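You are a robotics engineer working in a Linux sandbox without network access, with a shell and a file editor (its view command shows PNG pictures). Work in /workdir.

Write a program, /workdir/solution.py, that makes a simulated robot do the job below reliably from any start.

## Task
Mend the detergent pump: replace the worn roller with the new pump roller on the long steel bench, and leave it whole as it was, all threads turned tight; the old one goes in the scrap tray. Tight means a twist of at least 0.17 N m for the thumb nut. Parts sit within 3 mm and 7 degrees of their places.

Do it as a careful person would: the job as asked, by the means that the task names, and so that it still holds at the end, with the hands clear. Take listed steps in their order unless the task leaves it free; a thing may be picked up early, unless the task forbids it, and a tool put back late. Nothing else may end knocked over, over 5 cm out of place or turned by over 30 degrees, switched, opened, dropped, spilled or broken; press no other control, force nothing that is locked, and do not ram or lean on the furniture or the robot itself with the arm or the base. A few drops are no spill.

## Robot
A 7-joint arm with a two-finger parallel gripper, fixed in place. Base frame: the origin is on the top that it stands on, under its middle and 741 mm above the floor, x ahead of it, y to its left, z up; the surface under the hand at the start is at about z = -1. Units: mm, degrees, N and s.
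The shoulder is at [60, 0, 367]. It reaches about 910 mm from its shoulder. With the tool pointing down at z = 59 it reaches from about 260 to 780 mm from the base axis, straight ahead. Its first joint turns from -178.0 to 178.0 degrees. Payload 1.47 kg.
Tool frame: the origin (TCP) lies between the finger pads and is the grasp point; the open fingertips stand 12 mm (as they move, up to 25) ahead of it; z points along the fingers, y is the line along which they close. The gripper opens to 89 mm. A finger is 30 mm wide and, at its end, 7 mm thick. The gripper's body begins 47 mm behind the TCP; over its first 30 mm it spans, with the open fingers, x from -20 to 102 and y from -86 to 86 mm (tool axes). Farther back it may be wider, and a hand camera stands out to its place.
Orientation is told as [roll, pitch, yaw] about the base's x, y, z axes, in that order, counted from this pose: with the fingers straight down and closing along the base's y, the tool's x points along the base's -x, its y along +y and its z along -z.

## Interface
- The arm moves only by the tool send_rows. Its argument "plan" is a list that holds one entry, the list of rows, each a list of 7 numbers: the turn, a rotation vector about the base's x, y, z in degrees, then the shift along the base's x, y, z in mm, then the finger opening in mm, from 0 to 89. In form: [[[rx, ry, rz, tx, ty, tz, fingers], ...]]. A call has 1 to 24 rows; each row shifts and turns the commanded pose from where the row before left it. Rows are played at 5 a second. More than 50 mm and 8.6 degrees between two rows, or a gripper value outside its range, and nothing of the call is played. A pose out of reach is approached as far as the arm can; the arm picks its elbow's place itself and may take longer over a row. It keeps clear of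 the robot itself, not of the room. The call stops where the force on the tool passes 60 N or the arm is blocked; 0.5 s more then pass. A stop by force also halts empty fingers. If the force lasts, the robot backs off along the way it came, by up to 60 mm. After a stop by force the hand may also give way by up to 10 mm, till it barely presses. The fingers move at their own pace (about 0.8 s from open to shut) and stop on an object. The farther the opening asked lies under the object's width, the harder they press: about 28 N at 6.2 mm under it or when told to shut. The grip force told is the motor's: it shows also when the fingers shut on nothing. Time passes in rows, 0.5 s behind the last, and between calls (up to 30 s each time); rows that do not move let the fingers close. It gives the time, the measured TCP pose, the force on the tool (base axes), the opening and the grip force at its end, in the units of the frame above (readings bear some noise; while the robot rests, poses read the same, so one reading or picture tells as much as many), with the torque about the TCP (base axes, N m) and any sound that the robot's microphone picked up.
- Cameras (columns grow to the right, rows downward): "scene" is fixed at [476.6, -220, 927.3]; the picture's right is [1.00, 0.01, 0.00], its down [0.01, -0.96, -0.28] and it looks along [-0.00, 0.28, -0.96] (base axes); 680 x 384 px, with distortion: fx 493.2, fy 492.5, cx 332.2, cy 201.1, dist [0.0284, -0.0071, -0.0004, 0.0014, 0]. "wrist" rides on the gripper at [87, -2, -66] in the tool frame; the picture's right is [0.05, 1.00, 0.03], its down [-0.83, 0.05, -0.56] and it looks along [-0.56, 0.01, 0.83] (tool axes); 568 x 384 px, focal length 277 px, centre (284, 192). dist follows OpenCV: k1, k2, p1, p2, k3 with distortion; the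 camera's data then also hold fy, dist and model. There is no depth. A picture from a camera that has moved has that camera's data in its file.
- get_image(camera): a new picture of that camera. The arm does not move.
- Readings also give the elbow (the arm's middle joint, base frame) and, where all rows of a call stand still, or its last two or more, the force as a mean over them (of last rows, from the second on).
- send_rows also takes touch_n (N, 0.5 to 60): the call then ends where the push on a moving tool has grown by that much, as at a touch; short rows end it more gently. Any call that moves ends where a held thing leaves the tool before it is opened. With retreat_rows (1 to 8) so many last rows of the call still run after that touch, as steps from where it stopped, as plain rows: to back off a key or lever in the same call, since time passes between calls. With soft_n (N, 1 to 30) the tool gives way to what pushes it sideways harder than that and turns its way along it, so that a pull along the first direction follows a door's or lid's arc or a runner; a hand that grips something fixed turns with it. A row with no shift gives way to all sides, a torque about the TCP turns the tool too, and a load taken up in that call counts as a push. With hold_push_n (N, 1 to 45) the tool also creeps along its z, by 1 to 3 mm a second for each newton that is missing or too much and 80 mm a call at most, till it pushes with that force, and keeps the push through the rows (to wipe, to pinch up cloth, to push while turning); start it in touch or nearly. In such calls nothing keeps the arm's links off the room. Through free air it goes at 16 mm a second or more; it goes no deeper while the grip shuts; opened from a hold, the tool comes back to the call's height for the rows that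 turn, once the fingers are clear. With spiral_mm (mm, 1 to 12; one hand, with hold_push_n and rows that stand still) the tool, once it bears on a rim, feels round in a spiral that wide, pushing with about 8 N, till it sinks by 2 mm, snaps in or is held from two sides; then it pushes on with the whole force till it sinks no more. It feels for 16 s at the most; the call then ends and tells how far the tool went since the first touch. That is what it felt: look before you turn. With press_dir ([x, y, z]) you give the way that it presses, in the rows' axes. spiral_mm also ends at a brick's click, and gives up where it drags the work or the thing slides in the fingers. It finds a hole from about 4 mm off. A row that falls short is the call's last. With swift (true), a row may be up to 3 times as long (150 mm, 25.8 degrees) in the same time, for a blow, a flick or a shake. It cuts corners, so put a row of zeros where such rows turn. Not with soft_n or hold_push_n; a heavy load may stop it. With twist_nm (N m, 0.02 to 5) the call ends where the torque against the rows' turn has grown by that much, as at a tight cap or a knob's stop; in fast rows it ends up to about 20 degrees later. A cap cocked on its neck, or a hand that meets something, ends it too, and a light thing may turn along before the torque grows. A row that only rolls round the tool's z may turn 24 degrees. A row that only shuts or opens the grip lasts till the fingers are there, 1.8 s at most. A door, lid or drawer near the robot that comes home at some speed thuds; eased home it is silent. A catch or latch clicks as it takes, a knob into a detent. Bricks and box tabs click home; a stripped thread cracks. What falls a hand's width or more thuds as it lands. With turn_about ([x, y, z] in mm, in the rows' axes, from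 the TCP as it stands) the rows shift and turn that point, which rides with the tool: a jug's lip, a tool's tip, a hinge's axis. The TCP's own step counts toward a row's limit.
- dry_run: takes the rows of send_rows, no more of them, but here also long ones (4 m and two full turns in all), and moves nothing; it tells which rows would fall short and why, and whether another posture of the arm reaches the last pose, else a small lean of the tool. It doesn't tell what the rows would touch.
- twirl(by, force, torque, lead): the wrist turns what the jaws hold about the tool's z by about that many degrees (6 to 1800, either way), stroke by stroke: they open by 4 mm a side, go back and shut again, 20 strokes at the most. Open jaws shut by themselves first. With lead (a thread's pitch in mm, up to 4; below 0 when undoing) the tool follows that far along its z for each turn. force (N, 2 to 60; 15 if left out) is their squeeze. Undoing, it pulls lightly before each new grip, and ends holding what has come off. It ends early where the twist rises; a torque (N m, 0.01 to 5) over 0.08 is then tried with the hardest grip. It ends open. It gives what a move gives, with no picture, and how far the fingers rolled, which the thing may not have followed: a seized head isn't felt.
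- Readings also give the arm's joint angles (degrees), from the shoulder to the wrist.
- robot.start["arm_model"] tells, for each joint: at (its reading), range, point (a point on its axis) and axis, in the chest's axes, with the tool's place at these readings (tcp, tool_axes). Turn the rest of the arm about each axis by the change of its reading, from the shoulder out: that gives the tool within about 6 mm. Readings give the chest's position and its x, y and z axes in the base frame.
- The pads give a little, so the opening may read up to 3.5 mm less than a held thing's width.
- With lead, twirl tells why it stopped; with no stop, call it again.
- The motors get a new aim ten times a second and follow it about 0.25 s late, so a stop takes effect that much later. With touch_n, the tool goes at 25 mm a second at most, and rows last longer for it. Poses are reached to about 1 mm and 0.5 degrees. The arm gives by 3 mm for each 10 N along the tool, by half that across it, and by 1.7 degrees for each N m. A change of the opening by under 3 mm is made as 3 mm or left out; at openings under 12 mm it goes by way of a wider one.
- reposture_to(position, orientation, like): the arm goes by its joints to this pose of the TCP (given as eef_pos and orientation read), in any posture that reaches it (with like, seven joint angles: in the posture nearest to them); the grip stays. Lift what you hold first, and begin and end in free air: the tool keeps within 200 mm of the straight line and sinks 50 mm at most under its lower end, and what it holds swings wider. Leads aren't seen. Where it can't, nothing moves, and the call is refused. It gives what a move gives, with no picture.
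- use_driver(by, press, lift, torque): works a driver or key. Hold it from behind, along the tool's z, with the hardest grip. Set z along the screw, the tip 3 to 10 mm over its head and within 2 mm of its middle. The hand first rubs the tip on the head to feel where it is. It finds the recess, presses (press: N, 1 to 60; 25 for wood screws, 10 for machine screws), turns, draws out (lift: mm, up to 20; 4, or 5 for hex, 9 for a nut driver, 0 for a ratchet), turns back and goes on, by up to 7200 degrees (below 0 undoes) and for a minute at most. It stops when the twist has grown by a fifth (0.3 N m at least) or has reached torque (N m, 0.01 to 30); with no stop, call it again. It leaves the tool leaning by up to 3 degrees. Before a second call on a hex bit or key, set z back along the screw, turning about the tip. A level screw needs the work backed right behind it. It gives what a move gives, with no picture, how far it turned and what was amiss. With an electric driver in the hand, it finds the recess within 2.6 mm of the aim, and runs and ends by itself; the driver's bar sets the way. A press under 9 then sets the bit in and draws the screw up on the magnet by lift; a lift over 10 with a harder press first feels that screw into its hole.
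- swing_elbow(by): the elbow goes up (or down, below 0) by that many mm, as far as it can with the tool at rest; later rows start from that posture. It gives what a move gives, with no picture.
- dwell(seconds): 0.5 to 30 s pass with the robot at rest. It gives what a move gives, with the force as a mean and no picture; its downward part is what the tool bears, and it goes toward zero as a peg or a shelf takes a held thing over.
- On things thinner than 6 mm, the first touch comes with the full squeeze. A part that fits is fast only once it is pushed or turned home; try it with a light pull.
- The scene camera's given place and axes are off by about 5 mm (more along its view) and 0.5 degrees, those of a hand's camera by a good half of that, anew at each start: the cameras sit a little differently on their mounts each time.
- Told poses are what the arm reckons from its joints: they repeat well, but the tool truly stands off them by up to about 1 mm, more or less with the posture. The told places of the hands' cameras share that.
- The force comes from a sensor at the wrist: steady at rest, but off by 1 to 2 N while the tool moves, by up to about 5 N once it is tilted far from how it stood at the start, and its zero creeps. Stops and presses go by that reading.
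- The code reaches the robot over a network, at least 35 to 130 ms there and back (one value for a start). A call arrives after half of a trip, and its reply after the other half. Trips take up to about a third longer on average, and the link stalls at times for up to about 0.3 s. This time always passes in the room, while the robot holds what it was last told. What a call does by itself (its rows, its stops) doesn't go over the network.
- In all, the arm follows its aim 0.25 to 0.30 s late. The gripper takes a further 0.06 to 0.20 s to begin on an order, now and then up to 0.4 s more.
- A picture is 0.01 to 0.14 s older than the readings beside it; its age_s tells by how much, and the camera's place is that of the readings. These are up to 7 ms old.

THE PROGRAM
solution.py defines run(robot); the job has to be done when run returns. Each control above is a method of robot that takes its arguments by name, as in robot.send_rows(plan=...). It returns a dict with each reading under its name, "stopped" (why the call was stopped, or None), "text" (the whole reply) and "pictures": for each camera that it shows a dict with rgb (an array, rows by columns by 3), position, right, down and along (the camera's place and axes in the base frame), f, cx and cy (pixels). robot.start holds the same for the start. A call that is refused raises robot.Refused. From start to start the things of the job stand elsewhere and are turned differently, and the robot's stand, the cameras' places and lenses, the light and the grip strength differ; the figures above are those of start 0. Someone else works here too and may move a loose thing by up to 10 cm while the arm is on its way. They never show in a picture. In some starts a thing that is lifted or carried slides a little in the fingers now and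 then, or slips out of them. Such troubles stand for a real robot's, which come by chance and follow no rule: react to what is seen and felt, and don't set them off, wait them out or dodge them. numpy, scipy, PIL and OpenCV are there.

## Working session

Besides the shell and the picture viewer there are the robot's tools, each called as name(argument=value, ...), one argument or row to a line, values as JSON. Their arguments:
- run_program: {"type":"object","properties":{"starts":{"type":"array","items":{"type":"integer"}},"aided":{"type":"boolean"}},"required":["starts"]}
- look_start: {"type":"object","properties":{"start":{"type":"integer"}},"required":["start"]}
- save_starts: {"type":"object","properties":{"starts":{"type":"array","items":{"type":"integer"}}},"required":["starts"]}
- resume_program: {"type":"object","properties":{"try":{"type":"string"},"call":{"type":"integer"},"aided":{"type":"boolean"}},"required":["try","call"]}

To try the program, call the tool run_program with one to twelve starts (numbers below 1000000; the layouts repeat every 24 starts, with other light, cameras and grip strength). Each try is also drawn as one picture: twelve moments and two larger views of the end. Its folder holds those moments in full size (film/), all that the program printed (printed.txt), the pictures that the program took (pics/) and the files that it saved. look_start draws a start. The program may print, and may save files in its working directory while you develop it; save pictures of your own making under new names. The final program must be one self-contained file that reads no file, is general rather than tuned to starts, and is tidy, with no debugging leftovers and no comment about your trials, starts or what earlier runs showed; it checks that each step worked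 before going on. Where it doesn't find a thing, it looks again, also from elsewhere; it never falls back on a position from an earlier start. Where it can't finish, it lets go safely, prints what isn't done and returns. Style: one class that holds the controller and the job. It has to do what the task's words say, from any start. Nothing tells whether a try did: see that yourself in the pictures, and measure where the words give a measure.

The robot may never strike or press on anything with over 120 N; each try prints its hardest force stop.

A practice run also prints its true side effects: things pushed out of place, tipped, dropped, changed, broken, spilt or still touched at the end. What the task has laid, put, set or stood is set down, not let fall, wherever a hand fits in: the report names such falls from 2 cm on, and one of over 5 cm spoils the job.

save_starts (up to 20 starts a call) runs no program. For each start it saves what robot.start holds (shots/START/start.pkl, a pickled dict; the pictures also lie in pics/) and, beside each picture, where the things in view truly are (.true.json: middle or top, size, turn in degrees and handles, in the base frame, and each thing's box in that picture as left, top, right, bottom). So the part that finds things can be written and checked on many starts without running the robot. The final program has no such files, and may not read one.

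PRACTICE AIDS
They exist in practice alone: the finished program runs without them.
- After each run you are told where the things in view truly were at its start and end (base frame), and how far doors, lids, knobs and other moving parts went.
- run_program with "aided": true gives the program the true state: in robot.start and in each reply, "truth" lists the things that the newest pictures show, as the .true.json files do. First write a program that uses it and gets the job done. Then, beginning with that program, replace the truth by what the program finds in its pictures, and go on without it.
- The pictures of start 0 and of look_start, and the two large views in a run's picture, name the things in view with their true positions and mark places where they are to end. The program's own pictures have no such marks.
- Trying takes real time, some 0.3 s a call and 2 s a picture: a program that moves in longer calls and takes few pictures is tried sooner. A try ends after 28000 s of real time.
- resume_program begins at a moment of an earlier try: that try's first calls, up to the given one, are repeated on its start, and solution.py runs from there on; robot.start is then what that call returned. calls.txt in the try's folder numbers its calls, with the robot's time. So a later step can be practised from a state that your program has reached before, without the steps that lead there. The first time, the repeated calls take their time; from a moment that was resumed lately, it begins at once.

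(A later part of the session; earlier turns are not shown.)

```bash
cd /workdir && cat dev/p9_job.py
```

```text
    # ------------------------------------------------------------ finding loose things

    def see_tray(self, views, centre):
        """Searches the pictures for the scrap tray, at a place and round it."""
        def scene(x):
            top = np.append(x[:2], self.origin[2] + TRAY_HEIGHT)
            return [(view, placed(tray_outline, view, top, rz(x[2]), x[3])) for view in views[::-3]]

        for place in [*colour_spots(views, "red", np.append(centre[:2], self.origin[2] + 20), 330, 42)[:2], centre]:
            fits = [fit(scene, [*place[:2], yaw, 1], [8, 8, 15, 0.02], (9, 6, 3, 2)) for yaw in range(0, 180, 30)]
            x, shares = max(fits, key=lambda found: sum(found[1]))
            log('tray', x, np.array(shares))
            if agreed(shares) > 0.6:
                self.tray = np.append(x[:2], self.origin[2] + TRAY_FLOOR), x[2]
                self.chart()
                return True
        return False

    def fit_part(self, part, views, top, spans):
        """Fits a part near a place: how well the pictures bear it out, its top and its yaw."""
        def scene(x):
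            return [(view, placed(part.outline, view, x[:3], rz(x[3]), self.scale)) for view in views]

        spread = [5, 5, 1e-3, max(part.period / 40, 1e-3)]
        turns = part.period * np.arange(-0.5, 0.5, 1 / 24) if part.period else [0]
        x, shares = max((fit(scene, [*top, part.yaw + turn], spread, spans) for turn in turns),
                        key=lambda found: sum(found[1]))
        return agreed(shares), x[:3], x[3]

    def occupied(self, part, place):
        """Whether some other part is known to be there."""
        tops = [other.top if other.where == "bench" else self.on_pump(other.seat) for other in self.parts
                if other is not part and (other.where == "bench" or other.where == "pump" and other.seat is not None)]
        pins = [pin_place(angle, ROLLER_TOP) for angle in PIN_ANGLES]
        tops += [self.on_pump(pin) for pin in pins if part.seat is None or apart(pin, part.seat) > 1]
        return any(np.linalg.norm(top - place) < 12 for top in tops)

    def match_part(self, part, views, foot):
        """The pose of the part that best explains what is seen over a place: share, top, yaw and that pose.

        What looks like a toppled part but showed there before the work began is something else.
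        """
        found = [(*self.fit_part(pose, views, foot + pose.height * self.scale * UP, (5, 3, 2)), pose)
                 for pose in (part, *part.falls)]
        share, top, _, pose = best = max(found, key=lambda trial: trial[0])
        if pose is not part and share > SEEN and self.first_views:
            if self.fit_part(pose, self.first_views, top, (3, 2))[0] > 0.35:
                return found[0]
        log('see', part.name, foot, [round(float(f[0]), 2) for f in found])
        return best

    def see_part(self, part, views, centre, half):
        """Searches the pictures for a part that stands or lies on the bench or on the pump."""
        best = (0.0,)
        for level in (0.0, BASE_HIGH[2], KNOB_TOP - KNOB_HEIGHT)[:3 if part.falls else 1]:
            middle = np.append(centre[:2], self.origin[2] + (level + part.height) * self.scale)
            for spot in colour_spots(views, part.colour, middle, half, part.radius)[:12]:
                floor = self.floor_under(spot)
                if best[0] < 0.8 and abs(floor - level) < 10 and not self.occupied(part, spot):
                    trial = self.match_part(part, views, np.append(spot[:2], self.origin[2] + floor))
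                    best = max(best, trial, key=lambda found: found[0])
        if best[0] < SEEN:
            return False
        self.note_seen(part, *best[1:])
        log('seen', part.name, part.where, part.top, part.yaw)
        self.relief[self.cells_near(part.top, part.radius + 12) & (self.relief < 60)] = BARE
        self.chart()
        return True

    @staticmethod
    def note_seen(part, top, yaw, pose):
        part.where, part.top, part.yaw, part.fall = "bench" if pose is part else "toppled", top, yaw, pose

    def search(self, seen, centre, name):
        """Looks round a place from above, from ever more sides, until seen(views) holds."""
        views = []
        for turn, distance in ((0, -30), (70, 0), (-70, 0), (-130, 120), (-50, 150), (50, 150), (130, 120)):
            heading = azimuth(centre) + turn
            self.fly(centre + rz(heading) @ [distance, 0, 0], heading)
            views.append(self.look())
            if (len(views) > 1 and seen(views[-2:])) or (len(views) > 2 and seen(views[-4:])):
                return
        raise RuntimeError(f"the {name} was not found")

    def on_seat(self, part):
        """Looks whether a part is on its seat."""
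        view = self.over_seat(part)
        home = self.on_pump(part.seat + part.proud * UP)
        share, top, yaw = self.fit_part(part, [view], home, (5, 3, 2))
        log('in place', part.name, share, top - home, yaw - self.yaw)
        return share > 0.5 and apart(top, home) < 2.5 and not (part.period and abs(wrap(yaw - self.yaw, part.period)) > 5)

    def locate(self, part):
        """Finds a part that is lost, on its seat if it was last near it, and stands it up if it has toppled."""
        for _ in range(6):
            if part.where == "toppled":
                self.turn_up(part)
            if part.where != "lost":
                return
            centre, part.top = self.origin if part.top is None else part.top, None
            if apart(centre, self.on_pump(part.seat)) < 12 and self.on_seat(part):
                part.where = "pump"
            else:
                self.search(lambda views: self.see_part(part, views, centre, 280), centre, part.name)
        raise RuntimeError(f"the {part.name} could not be stood up")

    def find_worn_seat(self):
        """Tells the worn roller from the white ones by its colour."""
        for heading in (0, -50, 50):
            self.travel(self.on_pump(rz(heading) @ [-35, 0, NUT_TOP + 35]), self.yaw + heading)
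            view = self.look()
            if not self.follow_pump(view):
                self.find_pump()
                continue
            seats = [pin_place(angle, ROLLER_TOP) for angle in PIN_ANGLES]
            rings = [rim(self.on_pump(seat), 6.8, LIGHT, 0)[:, :3] for seat in seats]
            blues = np.array([np.median(sample(view["rgb"], project(view, ring))[:, 2]) for ring in rings])
            if blues.min() < 0.6 * np.median(blues):
                self.worn.seat = self.new.seat = seats[blues.argmin()]
                return
        raise RuntimeError("no roller looks worn")

    # ------------------------------------------------------------ taking a part

    def grip_point(self, part):
        """Where a gripped part's top lies in the tool frame."""
        return np.array([0.0, 0.0, fingertip(2 * part.radius) - part.depth * self.scale])

    def gape(self, part):
        return 2 * part.radius * self.scale + 11

    def holds(self, part, leeway=4.0):
        return abs(self.reading["opening"] - 2 * part.radius * self.scale) < leeway

    def held_top(self):
        return self.position + self.axes @ self.offset

    def grip(self, part, leeway=4.0):
        self.play(self.rest(1, 0.0))
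        if not self.holds(part, leeway):
            part.where = "lost"
            self.play(self.rest(1, self.gape(part)))
            raise RuntimeError(f"the fingers did not close on the {part.name}")

    def over_seat(self, part, heading=None):
        """Hovers over a part's seat, clear of the studs, and looks where the pump is."""
        hang = part.height * self.scale + self.offset[2] + 18 if self.held else 37
        for _ in range(2):
            above = self.on_pump([*part.seat[:2], max(STUD_TOP, part.seat[2] + part.proud)]) + hang * UP
            self.travel(above, self.yaw if heading is None else heading, self.tilt if self.held else 0.0)
            view = self.look()
            if self.follow_pump(view):
                return view
            self.find_pump()
            self.chart()
        raise RuntimeError("the pump could not be made out")

    def plan_grasp(self, part):
        """The heading and lean at which to take a part off the bench; the cover is moved if it is in the way."""
        def pose(*without):
            self.chart([part, *without])
            return self.best_pose(part.top, self.grip_point(part), part.yaw if part.period else self.yaw,
                                  shunned=part.tried, least=-15, opening=self.gape(part))

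        room, _, *grasp = pose()
        if room < 0 and self.cover.where == "bench" and pose(self.cover)[0] > room + 3:
            self.take(self.cover)
            self.park(self.cover)
            room, _, *grasp = pose()
        self.chart([part])
        return grasp

    def over_part(self, part):
        """Hovers over a part on the bench, turned so that the hand has room; true if it stands there."""
        heading, lean = self.plan_grasp(part)
        part.tried.append(heading)
        self.jaws = self.gape(part) + 16
        hovers = part.top - tool_axes(heading, lean) @ self.grip_point(part) + np.outer(np.arange(26, 110, 8), UP)
        self.travel(hovers[np.minimum(self.clearance(hovers, heading, lean), 4).argmax()], heading, lean)
        view, poses = self.look(), [part] + [fall for fall in part.falls if fall.tip == 180]
        share, *seen = max(((*self.fit_part(pose, [view], part.top, (9, 5, 3, 2)), pose) for pose in poses),
                           key=lambda found: found[0])
        log('over', part.name, share, seen[0] - part.top, seen[1] - part.yaw)
        part.where = "lost"
        if share > 0.5:
            self.note_seen(part, *seen)
        return part.where == "bench"

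    def close_in(self, part):
        """Brings the open fingers round a part."""
        for _ in range(3):
            self.locate(part)
            if part.where == "pump":
                self.jaws = self.gape(part) + 16
                self.over_seat(part)
                part.top, part.yaw = self.on_pump(part.seat + part.proud * UP), self.yaw
            elif not self.over_part(part):
                continue
            self.play(self.rest(1, self.gape(part)))
            self.approach(self.grip_point(part), part.top, (17, 5, 0))
            return
        raise RuntimeError(f"the {part.name} could not be made out")

    def note_grip(self, part):
        self.held, part.where, part.proud, part.spot, part.tried = part, "hand", 0.0, None, []
        self.offset = self.axes.T @ (part.top - self.position) * [1, 0, 1]
        self.tilt, self.twist = self.lean, part.yaw - self.heading
        self.chart()
        self.check_grip(self.look())

    def check_grip(self, view):
        """Sees how the held part sits in the fingers, where it may have slid; true if that is clear."""
        def scene(x):
            axes = self.axes @ tool_axes(0, x[3]).T @ rz(x[4])
            return [(view, placed(self.held.outline, view, self.position + self.axes @ x[:3], axes, self.scale))]

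        if not self.holds(self.held):
            raise RuntimeError(f"the {self.held.name} is no longer held")
        guess = np.array([*self.offset, self.tilt, self.twist])
        spread = np.array([2, 1, 1e-3, 1e-3, 3 if self.held.period else 1e-3])
        x, (share,) = fit(scene, guess, spread, (5, 3, 2))
        slid, (other,) = max((fit(scene, guess + [0, 0, drop, tilt, 0], spread + [2, 0, 4, 6, 0], (10, 6, 3, 2))
                              for drop in (0, 3, 6, 9, -3) for tilt in (0, -8, 8, -18, 18)), key=lambda found: found[1])
        log('grip', self.held.name, guess[:4], share, x - guess, other, slid - guess)
        shifted = share <= 0.5 or slid[2] > guess[2] + 0.8 or np.abs(slid - guess)[3:].max() > 4
        if shifted and other > share + (0.02 if abs(x[0] - guess[0]) > 1.5 else 0.15):
            x, share = slid, other
            log('SLID')
        if share > 0.5:
            self.offset, self.tilt, self.twist = x[:3], x[3], x[4]
        return share > 0.5

    def take(self, part):
        self.close_in(part)
        self.grip(part)
        lift = part.entry + 5 if part.where == "pump" else 10
        self.note_grip(part)
        if self.play(self.line(lift * UP, 2.5), touch_n=30.0):
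            raise RuntimeError(f"the {part.name} did not come up")

    # ------------------------------------------------------------ standing a toppled part up

    def plan_pinch(self, part, middle):
        """The heading and lean for a toppled part: leaning back over its top if there is room for that."""
        period = part.fall.period or 30
        with suppress(RuntimeError):
            return self.best_pose(middle, pinch_point(LEAN_BACK), part.yaw, leans=[LEAN_BACK],
                                  turns=range(0, 360, period), least=0)[2:]
        return self.best_pose(middle, pinch_point(0), part.yaw, turns=range(0, 360, min(period, 90)), least=-8)[2:]

    def pinch(self, part):
        """Picks a toppled part up, with the fingertips just off the floor."""
        part.where, part.spot, self.jaws = "lost", None, self.gape(part)
        self.chart()
        middle = part.top + (10 - part.fall.height * self.scale) * UP
        heading, lean = self.plan_pinch(part, middle)
        log('turn up', part.fall.tip, wrap(heading - azimuth(middle)), lean)
        self.travel(middle + 42 * UP - tool_axes(heading, lean) @ pinch_point(lean), heading, lean)
        self.approach(pinch_point(lean), middle, (24, 8))
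        self.lower(14)
        self.play(self.line(1.5 * UP, 2.0))
        self.grip(part, 9.0)
        self.rise(self.aim[2] + 45)

    def turn_up(self, part):
        """Turns a toppled part towards upright by leaning the hand out, or first moves it where that can be done."""
        self.pinch(part)
        (spots, costs), outward, point = self.free_spots(part), azimuth(self.origin), pinch_point(self.lean)
        if self.lean < LEAN_BACK + 3:
            lean, turns = min(LEAN_OUT, LEAN_BACK + part.fall.tip), range(-60, 61, 15)
        else:
            flip = wrap(part.yaw - self.heading, part.fall.period or 30)
            lean, turns, later = self.lean, [-0.6 * flip], (outward + 0.4 * flip, LEAN_BACK)
            places = spots - 10 * UP - tool_axes(*later) @ pinch_point(LEAN_BACK)
            costs += 100 * ~reaches(places, *later, -10) - 5 * np.minimum(self.clearance(places, *later), 25)
        _, top, heading, _ = self.best_pose(spots, point, outward, 0.3 * costs, leans=[lean], turns=turns, least=5,
                                            opening=self.gape(part))
        self.travel(top + 42 * UP - tool_axes(heading, lean) @ point, heading, lean)
        if not (self.lower(34, step=4.6) or self.lower(28)):
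            raise RuntimeError(f"the {part.name} found nothing to stand on")
        part.top = top
        self.play(self.line(1.5 * UP, 2.0) + self.rest(3, self.gape(part)))
        self.go(self.aim + 45 * UP, step=12.0)
        self.travel(self.aim, heading)

    # ------------------------------------------------------------ putting a part

    def height_over(self, top):
        """How high over that place the held part's top is."""
        if self.held_top()[2] > top[2] + 1.0 or not self.holds(self.held):
            self.check_grip(self.look())
        log('seat', self.held.name, self.held_top() - top)
        return self.held_top()[2] - top[2]

    def note_release(self, where):
        part, self.held = self.held, None
        part.where, part.top, part.yaw, part.spot = where, self.held_top(), self.heading + self.twist, None
        self.play(self.rest(1, self.gape(part)))
        self.chart()

    def let_go(self, where):
        self.note_release(where)
        self.go(self.aim + 32 * UP, step=12.0)

    def set_down(self, top, heading, lean):
        """Lowers the held part until it bears on something; tells how high over that place its top is then."""
        self.travel(top + 42 * UP - tool_axes(heading, lean) @ self.offset, heading, lean)
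        if not (self.lower(32, step=4.6) or self.lower(22)):
            raise RuntimeError(f"the {self.held.name} found nothing to stand on")
        return self.height_over(top)

    def park(self, part):
        self.reserve(part)
        top, yaw = part.spot
        if self.set_down(top, yaw - self.twist, self.tilt) > 3.5 and self.check_grip(self.look()):
            if abs(self.tilt - self.lean) < 3:
                self.relief[self.cells_near(top, 20)] = 30
            raise RuntimeError(f"the {part.name} did not come to stand")
        self.let_go("bench")

    def look_at_tray(self):
        """Looks into the scrap tray, after finding it anew if it is not where it was."""
        for _ in range(4):
            if self.tray is None:
                self.search(lambda views: self.see_tray(views, self.origin), self.origin, "scrap tray")
            middle = self.tray[0]
            place, sideways = within_reach(middle + 200 * UP), (-110, -90, -70, 70, 90, 110)
            self.travel(place, self.best_pose(place, 0 * UP, azimuth(middle), leans=[0], turns=sideways)[2])
            view = self.look()
            if not self.see_tray([view], middle):
                self.tray = None
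            elif apart(self.tray[0], middle) < 5:
                return view
        raise RuntimeError("the scrap tray could not be made out")

    def in_tray(self, part):
        view = self.look_at_tray()
        log('in tray', [spot - self.tray[0] for spot in colour_spots([view], part.colour, self.tray[0] + 15 * UP, 36, part.radius)])
        return bool(colour_spots([view], part.colour, self.tray[0] + 15 * UP, 36, part.radius))

    def offer(self, part):
        """Lowers the held part over its seat, the way round it was, until it bears on something."""
        home, entry = self.on_pump(part.seat), part.entry * self.scale

        def ease(heading):
            strain = abs(wrap(heading - self.easy_heading(home))) > WRIST_RANGE
            return min(self.clearance(home + 70 * UP, heading, self.tilt, load=False)[0], 8) - 100 * strain

        turns = np.arange(0, 360, part.period) - self.twist if part.period else (0, -30, 30, -60, 60)
        if not self.check_grip(self.over_seat(part, max((self.yaw + turn for turn in turns), key=ease))):
            raise RuntimeError(f"the {part.name} could not be made out in the fingers")
        askew = wrap(bearing(self.axes[:, 1]) + 90 + self.twist - self.yaw, part.period) if part.period else 0.0
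        self.go(heading=self.heading - askew, lean=self.tilt)
        self.approach(self.offset, self.on_pump(part.seat), (entry + 14, entry + 8, entry + 5))
        self.lower(entry + 10)

    def feel_top(self, part):
        """Touches a part on the pump with shut fingers; true if it is down on its seat."""
        self.play(self.rest(1, 0.0))
        top = self.on_pump(part.seat)
        self.go(top + (fingertip(0) + part.entry + 6) * UP, lean=0.0)
        self.lower(part.entry + 12)
        height = self.position[2] - fingertip(0) - top[2]
        log('top', part.name, height)
        self.go(self.aim + 25 * UP, step=12.0)
        return -3.5 < height < 1.2

    # ------------------------------------------------------------ the thumb nuts

    def follow_nut(self, nut):
        """Shifts the pump's place so that the gripped nut lies midway between the fingers."""
        across = self.axes[:, 1] * [1, 1, 0]
        self.origin = self.origin + across * (across @ (self.position - self.on_pump(nut.seat)))

    def regrip(self, nut, heading):
        """Opens, swings back to that heading and grips the nut again, true to its stud."""
        def miss():
            return self.on_pump(nut.seat) + nut.proud * UP - self.position - self.axes @ self.grip_point(nut)

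        if self.holds(nut):
            self.follow_nut(nut)
        self.jaws = self.gape(nut) - 2
        if self.play(self.rest() + self.roll(self.turn_to(self.aim, heading), (miss() + self.position - self.aim)[2])):
            raise RuntimeError("the hand could not swing back")
        if np.linalg.norm(miss()) > 0.8:
            self.go(self.aim + 0.8 * miss(), lean=0.0)
        self.grip(nut)
        self.follow_nut(nut)

    def unscrew(self, nut):
        """Turns a nut until a light pull takes it off. The first stroke presses the pump down to hold it."""
        self.close_in(nut)
        low, high = self.free_arc(self.aim)
        for stroke in range(int(360 * (THREAD / PITCH + 5) / (high - low))):
            self.regrip(nut, low)
            rise = min(PITCH * (high - low) / 360, THREAD + 0.8 - nut.proud)
            rows = self.roll(high - low, rise) if stroke else (
                self.line(-PRESS * UP, 2.0) + self.roll(40, step=8.0) + self.roll(high - low - 40, PRESS + rise))
            if self.play(rows):
                raise RuntimeError("a thumb nut does not turn")
            nut.proud += rise
            if nut.proud > THREAD - 2.0 and not self.tug(7):
                log('off after', stroke + 1, nut.proud)
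                nut.top = self.position + self.axes @ self.grip_point(nut)
                self.note_grip(nut)
                return
        raise RuntimeError("a thumb nut does not come off")

    def start_thread(self, nut):
        """Sets the held nut on its stud and turns it until its thread holds it against a light pull."""
        if abs(self.tilt) > 3:
            self.park(nut)
            self.take(nut)
        self.offer(nut)
        for attempt in range(3):
            log('seat', nut.name, self.held_top() - self.on_pump(nut.seat))
            if attempt == 2:
                self.feel_in()
            self.play(self.roll(-40, -0.6, 20.0))
            if self.tug(4):
                self.follow_nut(nut)
                nut.proud = THREAD - 0.5
                self.let_go("pump")
                return
            self.play(self.roll(40))
            self.lower(16)
        raise RuntimeError("a thumb nut did not catch its thread")

    def tighten(self, nut, heading):
        """Turns a nut on slowly, pressing the pump down; true once it resists with the twist TIGHT."""
        self.regrip(nut, heading)
        self.play(self.line(-PRESS * UP, 2.0) + self.rest(2))
        twists = [0.0]
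        while len(twists) < 16 and np.mean(twists[-2:]) < TIGHT:
            self.play(self.roll(-3.0, step=1.5))
            twists.append(self.reading["ft_torque"][2])
        log('tighten', np.array(twists), self.reading['wrist_force'])
        self.play(self.line(PRESS * UP, 4.0))
        return np.mean(twists[-2:]) >= TIGHT

    def run_down(self, nut):
        """Turns a nut down its thread, slowly where its seat is near, and tightens it."""
        self.close_in(nut)
        low, high = self.free_arc(self.aim)
        for stroke in range(int(360 * (THREAD / PITCH + 5) / (high - low))):
            self.regrip(nut, high)
            feed = min(PITCH * (high - low) / 360, nut.proud)
            nut.proud -= feed
            press, step = (PRESS, 11.0) if nut.proud < 1.1 else (0.7, 23.5)
            self.play(self.line(-press * UP, 2.0))
            if self.play(self.roll(low - high, -feed, step), twist_nm=0.08):
                log('twist stop after', (stroke + 1) * (high - low) + self.turn_to(self.aim, low))
                if self.tighten(nut, (high + low) / 2 + 25):
                    self.play(self.rest(1, self.gape(nut)))
                    self.go(self.aim + 25 * UP, step=12.0)
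                    return
        raise RuntimeError("a thumb nut does not get tight")

    # ------------------------------------------------------------ the job's steps

    def set_aside(self, part):
        self.locate(part)
        if part.where != "bench":
            (self.unscrew if part.where == "pump" and part.name == "thumb nut" else self.take)(part)
            self.park(part)

    def scrap(self, part):
        if part.where not in ("lost", "tray") or not self.in_tray(part):
            self.take(part)
            self.look_at_tray()
            tops = ground_grid(self.tray[0], 7, 7, self.tray[0][2] + part.height * self.scale).reshape(-1, 3)
            if self.set_down(*self.best_pose(tops, self.offset, azimuth(tops[0]), opening=self.gape(part))[1:]) > 12:
                raise RuntimeError(f"the {part.name} did not get down into the tray")
            self.let_go("lost")
            if not self.in_tray(part):
                raise RuntimeError(f"the {part.name} does not show in the tray")
        part.where = "tray"

    def refit(self, part):
        self.take(part)
        self.offer(part)
        home = self.on_pump(part.seat)
        if self.height_over(home) > 1.5:
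            self.lower(part.entry + 10, touch=7.0)
        if self.height_over(home) > 1.5:
            self.feel_in()
            if self.height_over(home) > 2.5:
                raise RuntimeError(f"the {part.name} did not go into its place")
            self.origin = self.origin + (self.held_top() - home) * [1, 1, 0]
        self.let_go("pump")
        if not self.on_seat(part) or (part.period and not self.feel_top(part)):
            raise RuntimeError(f"the {part.name} is not in its place")

    def fasten(self, nut):
        self.locate(nut)
        if nut.where != "pump":
            self.take(nut)
            self.start_thread(nut)
        self.run_down(nut)
        if not self.feel_top(nut):
            raise RuntimeError("a thumb nut is not down on the cover")
        nut.proud = 0.0

    def recover(self):
        """Gets the hand empty and clear after a mishap, and notes a part that has left it."""
        self.play(self.rest(2))
        part = self.held
        if part and not self.holds(part):
            self.note_release("lost")
        elif not part and not self.jaws and self.reading["opening"] > 5:
            self.lower(self.aim[2], step=4.6)
            self.play(self.rest(1, min(self.reading["opening"] + 10, 89)))
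        if self.play(self.line(35 * UP, 2.5), touch_n=5.0) and self.held and self.holds(part):
            part.proud = min(self.held_top()[2] - self.on_pump(part.seat)[2], part.entry)
            self.let_go("pump")
        log_lost(self, part)
        if self.held:
            self.park(part)

    def persist(self, step, *parts):
        """Does a step, starting it afresh after each mishap; tells the last one if it never works."""
        trouble = None
        for _ in range(TRIES):
            try:
                if trouble:
                    self.recover()
                step(*parts)
                return None
            except (RuntimeError, self.robot.Refused) as mishap:
                trouble = str(mishap)
                log('MISHAP', step.__name__, trouble[:110], self.position, self.reading['opening'])
        return trouble

    def withdraw(self):
        """Takes the hand up and away, after setting down whatever it still holds."""
        if self.held:
            self.lower(self.aim[2], step=4.6)
            self.let_go("lost")
        self.fly(self.aim, self.heading)

    def run(self):
        first, second = self.nuts
        steps = [("find the pump", self.survey),
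                 ("take off the first thumb nut", self.set_aside, first),
                 ("take off the second thumb nut", self.set_aside, second),
                 ("take off the cover", self.set_aside, self.cover),
                 ("take off the retainer", self.set_aside, self.retainer),
                 ("find the worn roller", self.find_worn_seat),
                 ("put the worn roller in the scrap tray", self.scrap, self.worn),
                 ("fit the new roller", self.refit, self.new),
                 ("refit the retainer", self.refit, self.retainer),
                 ("refit the cover", self.refit, self.cover),
                 ("fasten the second thumb nut", self.fasten, second),
                 ("fasten the first thumb nut", self.fasten, first)]
        for done, (_, *step) in enumerate(steps):
            trouble = self.persist(*step)
            if trouble:
                print(f"Stopped, as {trouble}. Not done: {', '.join(left[0] for left in steps[done:])}.")
                self.persist(self.recover)
                break
        trouble = self.persist(self.withdraw)
        if trouble:
            print(f"The hand is not clear, as {trouble}.")


def run(robot):
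    PumpRepair(robot).run()
```

```bash
cd /workdir && cat dev/p5_map.py dev/p6_arm.py dev/p7_pump.py dev/log.py
```

```text
# ---------------------------------------------------------------- what stands on the bench

def edge_field(view):
    """For each pixel the doubled compass direction that its edge would have if it were level."""
    log = cv2.GaussianBlur(np.log(view["rgb"] + 20), (0, 0), 0.8)
    gx, gy = cv2.Sobel(log, -1, 1, 0, scale=1 / 8), cv2.Sobel(log, -1, 0, 1, scale=1 / 8)
    strongest = np.hypot(gx, gy).argmax(2)[..., None]
    gx, gy = (np.take_along_axis(g, strongest, 2)[..., 0] for g in (gx, gy))
    x, y = np.moveaxis((np.dstack(np.indices(gx.shape)[::-1]) - view["centre"]) / view["focal"], 2, 0)
    normal = np.dstack([gx, gy, -gx * x - gy * y]) @ view["axes"]
    angle = 2 * np.arctan2(normal[..., 1], normal[..., 0])
    grain = np.percentile(np.hypot(gx, gy), 30)
    weight = ramp(np.hypot(gx, gy), 2 * grain, 3 * grain + 0.008)
    field = cv2.GaussianBlur(np.dstack([weight * np.cos(angle), weight * np.sin(angle)]), (0, 0), 0.8)
    seen = cv2.dilate(view["hidden"], np.ones((15, 15))) == 0
    return (np.dstack([field, np.ones(seen.shape)]) * seen[..., None]).astype(np.float32)


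def grid_to_picture(view, grid, height):
    lens = np.eye(3)
    lens[:2] = np.column_stack([np.diag(view["focal"]), view["centre"]])
    corner = grid[0, 0] + height * UP - view["eye"]
    return lens @ view["axes"] @ np.column_stack([grid[0, 1] - grid[0, 0], grid[1, 0] - grid[0, 0], corner])


def relief(views, grid):
    """Above each cell of the bench the highest edge on which the views agree; BARE for none."""
    def gathered(images, warps):
        return sum(cv2.warpPerspective(image, warp, grid.shape[:2], flags=cv2.INTER_LINEAR | cv2.WARP_INVERSE_MAP)
                   for image, warp in zip(images, warps))

    fields = [edge_field(view) for view in views]
    best = [np.zeros(field.shape[:2], np.float32) for field in fields]
    layers = []
    for level in np.arange(0.0, 295.0, 5.0):
        warps = [grid_to_picture(view, grid, level) for view in views]
        along, across, count = np.moveaxis(gathered(fields, warps), 2, 0)
        agreement = np.hypot(along, across) / (count + 1.5)
        layers.append((level, warps, agreement, count))
        for image, warp in zip(best, warps):
            np.maximum(image, cv2.warpPerspective(agreement, warp, image.shape[::-1]), out=image)
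    best = [cv2.dilate(image, np.ones((3, 3))) * field[..., 2] for image, field in zip(best, fields)]
    heights = np.full(grid.shape[:2], BARE)
    for level, warps, agreement, count in layers:
        hit = (agreement > 0.48) & (count > 3.5) & (agreement * count > 0.86 * gathered(best, warps))
        labels = ndimage.label(hit, np.ones((3, 3)))[0]
        heights[hit & (np.bincount(labels.ravel())[labels] >= 4)] = level
    for level in (45, 130):
        labels = ndimage.label(ndimage.binary_dilation(heights > level, iterations=2))[0] * (heights > level)
        heights[(labels > 0) & (np.bincount(labels.ravel())[labels] < 25)] = BARE
    return heights


class PumpRepair:
    """The arm's controller and the job."""

    def __init__(self, robot):
        self.robot = robot
        self.reading = robot.start
        self.aim, self.aim_axes = self.position, self.axes
        self.jaws = float(robot.start["opening"])
        self.fix, self.tare = np.zeros(6), np.zeros(3)
        self.origin, self.yaw, self.scale = None, 0.0, 1.0
        self.grid = self.relief = self.room = self.tray = self.held = None
        self.first_views = []
        self.offset, self.tilt, self.twist = np.zeros(3), 0.0, 0.0
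        self.nuts, self.cover, self.retainer = [make_nut(STUD_X), make_nut(-STUD_X)], make_cover(), make_retainer()
        self.worn, self.new = make_roller("worn roller", "brown"), make_roller("new roller", "white")
        self.new.where = "lost"
        self.parts = [self.cover, self.retainer, *self.nuts, self.worn, self.new]

    # ------------------------------------------------------------ readings and motion

    @property
    def position(self):
        return np.array(self.reading["eef_pos"], float)

    @property
    def axes(self):
        return Rot.from_euler("xyz", self.reading["orientation"], degrees=True).as_matrix() @ FINGERS_DOWN

    @property
    def heading(self):
        return bearing(self.aim_axes[:, 1]) + 90

    @property
    def lean(self):
        return float(np.degrees(np.arcsin(self.aim_axes[2, 0])))

    def easy_heading(self, place):
        """The heading at which the last joint would be in the middle of its range there."""
        return self.heading + self.reading["joint angles"][6] + wrap(azimuth(place) - azimuth(self.position))

    def turn_to(self, place, heading):
        """The turn to that heading which keeps the last joint within its range."""
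        easy = self.easy_heading(place)
        return easy + wrap(heading - easy) - self.heading

    def play(self, rows, **options):
        """Plays rows of (turn, shift, opening) and tells why they were stopped, if they were."""
        rows = np.array(rows, float)
        rows[:, :6] = np.diff(np.round(np.cumsum(rows[:, :6], 0), 1), axis=0, prepend=0)
        for part in np.array_split(rows, (len(rows) + 23) // 24):
            self.reading = self.robot.send_rows(plan=[part.tolist()], **options)
            self.jaws = float(part[-1, 6])
            travel = part[:, 3:6].sum(0)
            trace(self, part, options)
            if self.reading["stopped"] or "hold_push_n" in options:
                if "touch_n" in options and not part[:, :3].any():
                    self.aim = self.aim + unit(travel) * (unit(travel) @ (self.position - self.aim))
                else:
                    self.aim, self.aim_axes = self.position, self.axes
                return self.reading["stopped"]
            self.aim = self.aim + travel
            for turn in part[:, :3]:
                self.aim_axes = rotation(turn) @ self.aim_axes
        return None

    def rest(self, count=1, opening=None):
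        return [[0, 0, 0, 0, 0, 0, self.jaws if opening is None else opening]] * count

    def line(self, shift, step):
        count = max(1, int(np.ceil(np.linalg.norm(shift) / step)))
        return [[0, 0, 0, *(np.asarray(shift) / count), self.jaws]] * count

    def roll(self, angle, rise=0.0, step=23.5):
        """Rows that roll the tool about its own axis, anticlockwise from above."""
        count = max(1, int(np.ceil(abs(angle) / step)))
        back = -self.aim_axes[:, 2]
        return [[*(back * angle / count), *(back * rise / count), self.jaws]] * count

    def go(self, place=None, heading=None, lean=None, step=35.0):
        """Moves through free air in a straight line, and once more if that ends off the mark."""
        place = self.aim if place is None else np.array(place, float)
        heading = self.heading if heading is None else heading
        goal = tool_axes(heading, self.lean if lean is None else lean)
        for _ in range(2):
            turn, shift = self.turn_to(place, heading), place - self.aim
            tip = Rot.from_matrix((rz(turn) @ self.aim_axes).T @ goal).as_rotvec(degrees=True)
            count = 1 + int(max(np.linalg.norm(shift) / step, np.hypot(turn, np.linalg.norm(tip)) / 8.0))
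            stages = [rz(turn * t) @ self.aim_axes @ rotation(tip * t) for t in np.linspace(0, 1, count + 1)]
            stopped = self.play([[*Rot.from_matrix(b @ a.T).as_rotvec(degrees=True), *(shift / count), self.jaws]
                                 for a, b in zip(stages, stages[1:])])
            if stopped:
                raise RuntimeError(f"a move was {stopped}")
            if np.linalg.norm(self.position - place) > 2.5:
                self.play(self.rest(2))
            if np.linalg.norm(self.position - place) <= 2.5:
                return
            self.aim, self.aim_axes = self.position, self.axes
        if np.linalg.norm(self.position - place) > 6:
            raise RuntimeError("the arm did not get where it should")

    def rise(self, height, step=35.0):
        if self.aim[2] < height - 1:
            self.go([*self.aim[:2], height], step=step)

    def raise_elbow(self):
        """Brings the arm back into an upright plane if its elbow has swung aside."""
        _, shoulder, swivel, elbow, _, wrist, roll = self.reading["joint angles"]
        if abs(swivel) > 40:
            self.reading = self.robot.reposture_to(
                position=self.reading["eef_pos"], orientation=self.reading["orientation"],
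                like=[azimuth(self.position), shoulder, 0.0, elbow, 0.0, wrist, roll])
            self.aim, self.aim_axes = self.position, self.axes
            trace(self, None, None)
            log('REPOSTURE', swivel, self.reading["joint angles"])

    def fly(self, place, heading, height=HIGH):
        """Goes round the base above everything on the bench, as near to the place as is easy."""
        goal = within_reach(np.array([*place[:2], height]))
        if self.aim[2] < HIGH - 1:
            above = np.array([*self.aim[:2], HIGH])
            self.go(above if reaches(above, self.heading, self.lean) else within_reach(above))
        self.raise_elbow()
        start, swing = azimuth(self.aim), azimuth(goal) - azimuth(self.aim)
        radii = apart(self.aim, SHOULDER), apart(goal, SHOULDER)
        legs = int(abs(swing) // 35) + 1 + (abs(start) > WIDEST_SWING + 1)
        for leg in range(1, legs):
            radius = np.interp(leg, (0, legs), radii)
            self.go(SHOULDER + rz(start + swing * leg / legs) @ [radius, 0, height - SHOULDER[2]],
                    self.heading + swing / legs, step=48.0)
        self.go(goal, heading, 0.0, step=48.0)

    def approach(self, point, target, heights, touch=6.0):
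        """Brings a point of the tool down over a target in legs that each undo the last one's error."""
        for height in heights:
            shift = target + height * UP - (self.position + self.axes @ point)
            if self.play(self.line(shift, 5.0), touch_n=touch):
                raise RuntimeError("something is in the way")
        self.tare = self.reading["wrist_force"]

    def lower(self, depth, touch=3.0, step=1.2):
        """Goes down until something bears the tool; true if it does."""
        return bool(self.play(self.line(-depth * UP, step), touch_n=touch))

    def tug(self, height):
        """Pulls up lightly; true if something holds the tool back."""
        for _ in range(3):
            start = self.position[2]
            if not self.play(self.line(height * UP, 0.7), touch_n=3.0):
                break
            if self.position[2] < start + 0.5:
                return True
        return False

    def feel_in(self):
        """Presses down and feels round for a hole, then gives way to whatever force is left."""
        self.play(self.rest(2), hold_push_n=6.0, spiral_mm=4.0, press_dir=[0, 0, -1])
        for _ in range(4):
            force = np.subtract(self.reading["wrist_force"], self.tare)
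            if np.linalg.norm(force) > 2.5:
                self.play(self.line(0.5 * force, 3.0))
                self.aim = self.position

    def look(self):
        self.play(self.rest())
        reply = self.robot.get_image(camera="wrist")
        trace(self, None, None)
        log_truth(self, reply)
        fingers = self.position + finger_blocks(self.reading["opening"]) @ self.axes.T
        return hide(make_view(reply["pictures"]["wrist"], self.fix), fingers)

    def overview(self):
        trace(self, None, None)
        return make_view(self.robot.get_image(camera="scene")["pictures"]["scene"])

    # ------------------------------------------------------------ the pump

    def on_pump(self, point):
        return self.origin + self.scale * rz(self.yaw) @ np.asarray(point, float)

    def pump_models(self):
        """Outlines of the pump and of the parts that show on it now."""
        models = [base_outline]
        models += [moved(nut_outline, nut.seat + nut.proud * UP) for nut in self.nuts if nut.where == "pump"]
        if self.cover.where == "pump":
            return models + [moved(knob_outline, self.cover.seat)]
        if self.retainer.where == "pump":
            return models + [posts_outline, moved(retainer_outline, self.retainer.seat)]
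        seats = [pin_place(angle, ROLLER_TOP) for angle in PIN_ANGLES]
        return models + [posts_outline] + [moved(roller_outline, seat) for seat in seats
                                           if "pump" in (self.worn.where, self.new.where)
                                           or apart(seat, self.worn.seat) > 1]

    def fit_pump(self, view, spans=(6, 4, 2, 2)):
        """Fits the pump near where it was: how well the picture bears it out, its origin, yaw and size."""
        def scene(x):
            return [(view, np.vstack([placed(model, view, x[:3], rz(x[3]), x[4]) for model in models]))]

        if self.held:
            view = hide(view, [np.vstack([rim(self.held_top() - drop * UP, self.held.radius + 1, LIGHT, 0)[:, :3]
                                          for drop in (0, min(self.held.height, ROLLER_HEIGHT))])])
        models, known = self.pump_models(), self.room is not None
        spread = [10, 10, 0.01, 5, 1e-4] if known else [10, 10, 5, 5, 0.03]
        x, (share,) = fit(scene, [*self.origin, self.yaw, self.scale], spread, spans)
        log('pump', share, x[:2], x[3])
        return share, x[:3], x[3], x[4]

    def follow_pump(self, view):
        share, *pose = max(self.fit_pump(view), self.fit_pump(view, (20, 14, 8, 4, 2, 2)), key=lambda found: found[0])
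        if share > 0.45:
            self.origin, self.yaw, self.scale = pose
        return share > 0.45

    def calibrate(self, views, spans, knob_top=None):
        """Fits the closed pump's place and size and the hand camera's mounting error."""
        def scene(x):
            models = [base_outline, moved(knob_outline, self.cover.seat),
                      *(moved(nut_outline, nut.seat + proud * UP) for nut, proud in zip(self.nuts, x[5:7]))]
            return [(view, placed(model, view, x[:3] - x[4] * KNOB_TOP * UP, rz(x[3]), x[4]))
                    for view in (corrected(v, x[7:]) for v in views) for model in models]

        guess = np.array([*self.on_pump(KNOB_TOP * UP), self.yaw, self.scale, 0.7, 0.7, *self.fix])
        prior = np.array([*guess[:2], BENCH_GUESS + KNOB_TOP, self.yaw, 1.0, 0.7, 0.7, *np.zeros(6)])
        spread = np.array([10, 10, 6, 5, 0.03, 0.8, 0.8, 2, 2, 4, 0.3, 0.3, 0.3])
        if knob_top is not None:
            guess[7:10] += views[0]["axes"] @ UP * (knob_top - guess[2])
            guess[2], prior[2], spread[2] = knob_top, knob_top, 0.01
        x, shares = fit(scene, guess, spread, spans, prior)
        log('views', np.reshape(shares, (len(views), -1)).mean(1))
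        if np.mean(shares) < 0.62:
            raise RuntimeError("the pictures of the pump do not agree")
        self.origin, self.yaw, self.scale, self.fix = x[:3] - x[4] * KNOB_TOP * UP, x[3], x[4], x[7:]
        self.nuts[0].proud, self.nuts[1].proud = x[5:7]
        log('closed', float(np.mean(shares)), self.origin, self.yaw, str(round(self.scale, 4)), self.fix, x[5:7])

    def spot_pump(self, place):
        """Looks at a place from above; true if the pump is there."""
        self.fly(place, azimuth(place))
        view, before, trials = self.look(), (self.origin, self.yaw), []
        for _, origin, yaw in pump_candidates(view, self.aim, 330)[:2]:
            for flip in (0, 180):
                self.origin = origin if before[0] is None else np.append(origin[:2], before[0][2])
                self.yaw = yaw + flip
                trials.append(self.fit_pump(view, (10, 8, 5, 3, 2)))
        self.origin, self.yaw = before
        share, *pose = max(trials, key=lambda trial: trial[0], default=(0,))
        if share > 0.5:
            self.origin, self.yaw, self.scale = pose
        return share > 0.5

    def find_pump(self):
        for swing in (0, 40, 80, -40, -80):
            places = [origin for _, origin, _ in pump_candidates(self.overview(), (0, 0), 800)[:2]]
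            if any(self.spot_pump(place) for place in places + [rz(swing) @ [600, 0, 0]]):
                return
        raise RuntimeError("the pump was not found")

    def survey(self):
        """Measures the pump from all sides and by touch, and maps what stands around it."""
        self.jaws, self.room = 89.0, None
        self.find_pump()
        far, near, middle = [], [], self.on_pump([0, -60, 0])
        for turn, distance in ((-20, 0), (-70, 20), (-135, 40), (-130, 170), (-95, 160), (-55, 170), (-15, 150),
                               (25, 160), (65, 150), (105, 130), (135, 150), (125, -20), (70, -20)):
            heading = azimuth(middle) + turn
            self.fly(middle + rz(heading) @ [distance, 0, 0], heading, SURVEY_HEIGHT)
            far.append(self.look())
        self.calibrate(far[::2], (6, 4, 2))
        self.map_bench(far)
        above = self.on_pump((NUT_TOP + 45) * UP)
        for heading in np.linspace(*self.free_arc(above), 4)[::-1]:
            self.travel(above, heading)
            near.append(self.look())
        self.calibrate(near + far[::4], (6, 4, 2))
        self.jaws = 0.0
        self.go(self.on_pump(KNOB_TOP * UP) + 42 * UP, self.yaw)
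        if not self.lower(34, 2.5, 1.5):
            raise RuntimeError("the cover's knob was not felt where it was seen")
        knob_top = self.position[2] - fingertip(0)
        self.rise(self.aim[2] + 30)
        self.calibrate(near + far[::4], (3, 2, 2), knob_top)
        far = [corrected(view, self.fix) for view in far]
        self.see_tray(far, self.origin)
        self.see_part(self.new, far, self.origin, 330)
        for part in (self.cover, self.retainer, *self.nuts):
            self.reserve(part)
        self.first_views = far
        self.chart()
        np.savez_compressed('map.npz', h=self.heights, yaw=self.yaw)


def log(*a):
    f = lambda v: np.round(v, 2).tolist() if isinstance(v, (np.ndarray, float, np.floating)) else v
    for name in ('log.txt', 'trace.txt'):
        with open(name, 'a') as o:
            print(*[f(v) for v in a], f'@{CALLS[0]}', file=o)


CALLS = [0]


def trace(j, part, options):
    CALLS[0] += 1
    r = j.reading
    with open('trace.txt', 'a') as o:
        if part is None:
            print(CALLS[0], 'pic', r['eef_pos'], r['orientation'], r['opening'], file=o)
        else:
            print(CALLS[0], f"t{r['time']:.0f} n{len(part)}", np.round(part[:, 2:6].sum(0), 1).tolist(), round(part[-1, 6]), options or '', '>',
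                  r['eef_pos'], 'e', np.round(j.position - j.aim - part[:, 3:6].sum(0), 1).tolist(), 'o', r['orientation'], 'F', r['wrist_force'], 'T', r['ft_torque'][2],
                  'g', r['opening'], 'j', [round(a) for a in r['joint angles']], (r['stopped'] or '')[:70], file=o)


def things(reply):
    t = reply.get('truth', [])
    return t['things'] if isinstance(t, dict) else t


def log_truth(j, reply):
    if j.held:
        near = [x for x in things(reply) if j.held.name.split()[-1] in x['name'] and x.get('centre') and np.linalg.norm(j.position - x['centre']) < 70]
        for x in near[:1]:
            log('  true hold', x['name'], j.axes.T @ (x['centre'] - j.position), 'tilt', x.get('tilt'), 'lean', round(j.lean), 'turn', [round(wrap(v - j.heading)) for k, v in x.items() if 'turn' in k or 'yaw' in k])


def log_lost(j, part):
    t = things(j.robot.get_image(camera='scene'))
    trace(j, None, None)
    t = t + things(j.robot.get_image(camera='wrist'))
    trace(j, None, None)
    log('truth', sorted({(x['name'], tuple(x.get('centre') or ()), x.get('tilt')) for x in t if part and part.name.split()[-1] == x['name'].split()[-1]}))
```

View /workdir/dev/a.png

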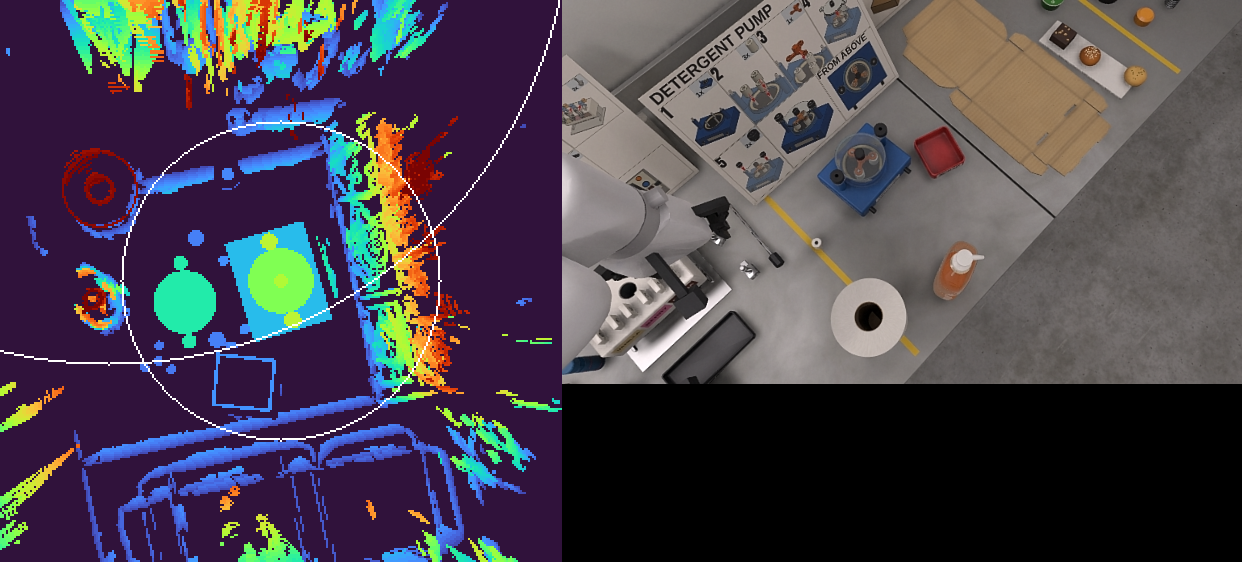

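```bash
cd /workdir && grep -nE "pose room|MISHAP|seat|grip|truth|SLID" runs/027_start53/log.txt | head -60
```

```text
13:pose room 31.12 [-10.68, -147.13, 70.16] -10.0 0.0 @60
14:pose room 16.29 [62.13, -210.7, 17.08] -50.0 0.0 @60
15:pose room 2.75 [-98.05, -104.24, 20.18] 110.0 0.0 @60
16:pose room -1.48 [56.74, -117.22, 20.18] 30.0 0.0 @60
22:grip thumb nut [0.0, -0.0, 11.28, 0.0] 0.63 [0.13, 0.25, -0.0, -0.0, -0.0] 0.66 [0.93, 0.26, -0.73, -1.53, 0.0] @109
23:pose room 2.75 [-98.13, -104.16, 20.18] 110.0 -0.0 @109
25:grip thumb nut [0.13, 0.25, 11.28, -0.0] 0.74 [0.19, -0.37, 0.0, -0.0, 0.0] 0.79 [0.74, -0.36, -0.53, -1.9, -0.0] @116
26:seat thumb nut [0.55, 0.11, 1.68] @116
32:grip thumb nut [0.0, 0.0, 11.28, 0.0] 0.86 [-0.1, 0.09, 0.0, -0.0, -0.0] 0.86 [-0.67, 0.09, 0.59, 0.29, 0.0] @156
33:pose room -1.48 [56.65, -117.26, 20.18] 30.0 -0.0 @156
35:grip thumb nut [-0.1, 0.09, 11.28, -0.0] 0.88 [0.42, 0.03, 0.0, -0.0, 0.0] 0.92 [-0.26, 0.01, 0.81, -0.14, -0.0] @162
36:seat thumb nut [0.38, -0.57, 20.98] @162
38:grip thumb nut [0.33, 0.12, 11.28, -0.0] 0.88 [-0.01, 0.01, -0.0, -0.0, 0.0] 0.92 [-0.68, -0.0, 0.8, -0.14, 0.0] @164
39:MISHAP set_aside the thumb nut did not come to stand [220.9, -656.1, 44.3] 25.6 @164
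40:truth [('thumb nut', (188.0, -504.0, 1.0), 0), ('thumb nut', (221.0, -657.0, 57.0), 0)] @168
41:pose room -1.0 [-92.7, 52.91, 20.18] 150.0 -0.0 @168
43:grip thumb nut [0.32, 0.13, 11.28, -0.0] 0.7 [-0.47, -0.39, -0.0, -0.0, 0.0] 0.72 [-0.65, -0.41, 0.18, 0.59, 0.0] @175
44:seat thumb nut [-0.11, -0.52, 36.78] @175
46:grip thumb nut [-0.15, -0.26, 11.28, -0.0] 0.7 [0.01, 0.0, -0.0, -0.0, 0.0] 0.73 [0.74, 0.08, -0.71, -1.57, -0.0] @177
47:MISHAP set_aside the thumb nut did not come to stand [340.8, -464.2, 60.1] 25.6 @177
48:truth [('thumb nut', (188.0, -504.0, 1.0), 0), ('thumb nut', (340.0, -464.0, 72.0), 0), ('thumb nut', (341.0, -464.0, 72.0), 0)] @181
49:pose room -6.51 [68.16, -78.95, 20.18] -60.0 -0.0 @181
51:grip thumb nut [-0.13, -0.26, 11.28, -0.0] 0.7 [0.23, 0.28, 0.0, -0.0, 0.0] 0.73 [0.83, 0.29, -0.64, -1.54, -0.0] @189
52:seat thumb nut [0.37, -0.38, 36.98] @189
54:grip thumb nut [0.1, 0.02, 11.28, -0.0] 0.71 [0.01, -0.01, 0.0, -0.0, 0.0] 0.72 [0.15, -0.0, -0.2, -1.43, 0.0] @191
55:MISHAP set_aside the thumb nut did not come to stand [261.1, -656.2, 60.3] 25.6 @191
56:truth [('thumb nut', (188.0, -504.0, 1.0), 0), ('thumb nut', (260.0, -656.0, 72.0), 0)] @195
57:pose room -3.92 [-122.59, 36.83, 20.18] -140.0 -0.0 @195
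58:seat thumb nut [0.56, -0.38, 0.28] @200
62:grip cover [-0.51, 0.0, 11.2, 0.0] 0.77 [0.5, 0.09, 0.0, -0.0, -0.05] 0.77 [0.25, -0.07, 0.38, 0.2, 0.2] @213
63:pose room 17.22 [-15.05, -162.47, 70.16] 0.15 -0.0 @214
64:seat cover [-0.23, -0.83, -0.03] @219
68:grip retainer [-0.05, -0.0, 14.45, 0.0] 0.74 [0.04, 0.12, -0.0, 0.0, -0.13] 0.83 [1.01, 0.05, -1.0, -0.24, 0.08] @232
69:pose room 12.23 [60.55, -218.17, 17.08] -39.76 0.0 @233
70:seat retainer [0.15, -1.32, 0.01] @238
76:grip worn roller [-0.01, 0.0, 11.63, 0.0] 0.68 [-0.27, 0.16, 0.0, 0.0, 0.0] 0.69 [-0.55, 0.18, 0.23, 0.82, -0.0] @255
77:pose room 35.0 [81.37, -96.27, 204.0] -71.08 0 @256
80:pose room 13.0 [124.62, -95.26, 27.8] -11.74 12 @260
82:grip worn roller [-0.28, 0.16, 11.63, 0.0] 0.8 [-0.22, -0.18, -0.0, 0.0, 0.0] 0.8 [-0.05, -0.17, -0.15, 0.47, 0.0] @266
83:seat worn roller [0.48, -0.46, 1.16] @266
84:pose room 35.0 [81.37, -96.33, 204.0] -71.08 0 @268
87:pose room -4.0 [-176.21, -31.36, 23.8] -70.0 -16 @272
88:pose room -4.0 [-176.21, -31.36, 23.8] -70.0 -16 @272
91:grip new roller [-0.49, 0.0, 11.11, -15.98] 0.69 [0.01, -0.07, 0.0, 0.0, -0.0] 0.88 [0.82, -0.07, -1.01, 1.44, -0.0] @283
95:grip new roller [-0.48, -0.07, 11.11, -15.98] 0.87 [0.15, -0.02, 0.0, 0.0, 0.0] 0.81 [0.42, 0.07, -0.24, 1.98, 0.0] @288
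97:grip new roller [-0.32, -0.1, 11.11, -15.98] 0.67 [0.0, -0.15, 0.0, 0.0, 0.0] 0.89 [0.57, -0.08, -0.79, 1.65, -0.0] @295
98:seat new roller [0.28, -0.62, 29.63] @295
100:grip new roller [-0.32, -0.25, 11.11, -15.98] 0.67 [-0.22, -0.03, 0.0, 0.0, 0.0] 0.88 [0.45, 0.07, -0.91, 1.93, -0.0] @298
101:seat new roller [0.25, -0.51, 29.59] @298
102:seat new roller [0.02, 1.18, 0.19] @299
106:pose room 13.31 [60.31, -218.72, 17.08] -40.21 0 @305
109:grip retainer [-0.24, -0.0, 14.15, -0.02] 0.82 [-0.02, 0.04, -0.0, -0.0, -0.33] 0.84 [0.09, -0.16, 0.85, 7.92, -2.24] @316
113:grip retainer [-0.26, 0.04, 14.15, -0.02] 0.86 [0.37, 0.09, -0.0, -0.0, -0.24] 0.89 [0.57, 0.13, -0.29, -1.01, 0.16] @321
114:seat retainer [-0.09, -0.17, 0.3] @326
115:seat retainer [-0.09, -0.17, 0.3] @326
120:pose room 34.36 [-14.1, -162.7, 70.14] 10.02 0 @336
123:grip cover [0.08, -0.0, 11.6, -0.02] 0.81 [0.55, 0.1, 0.0, 0.0, 0.09] 0.83 [0.37, 0.15, 0.38, 0.86, -0.07] @347
127:grip cover [0.63, 0.1, 11.6, -0.02] 0.75 [-0.08, -0.01, -0.0, 0.0, -0.01] 0.82 [0.02, 0.01, -0.03, 0.55, -0.09] @352
128:seat cover [0.15, -0.97, -0.1] @357
129:seat cover [0.15, -0.97, -0.1] @357
```

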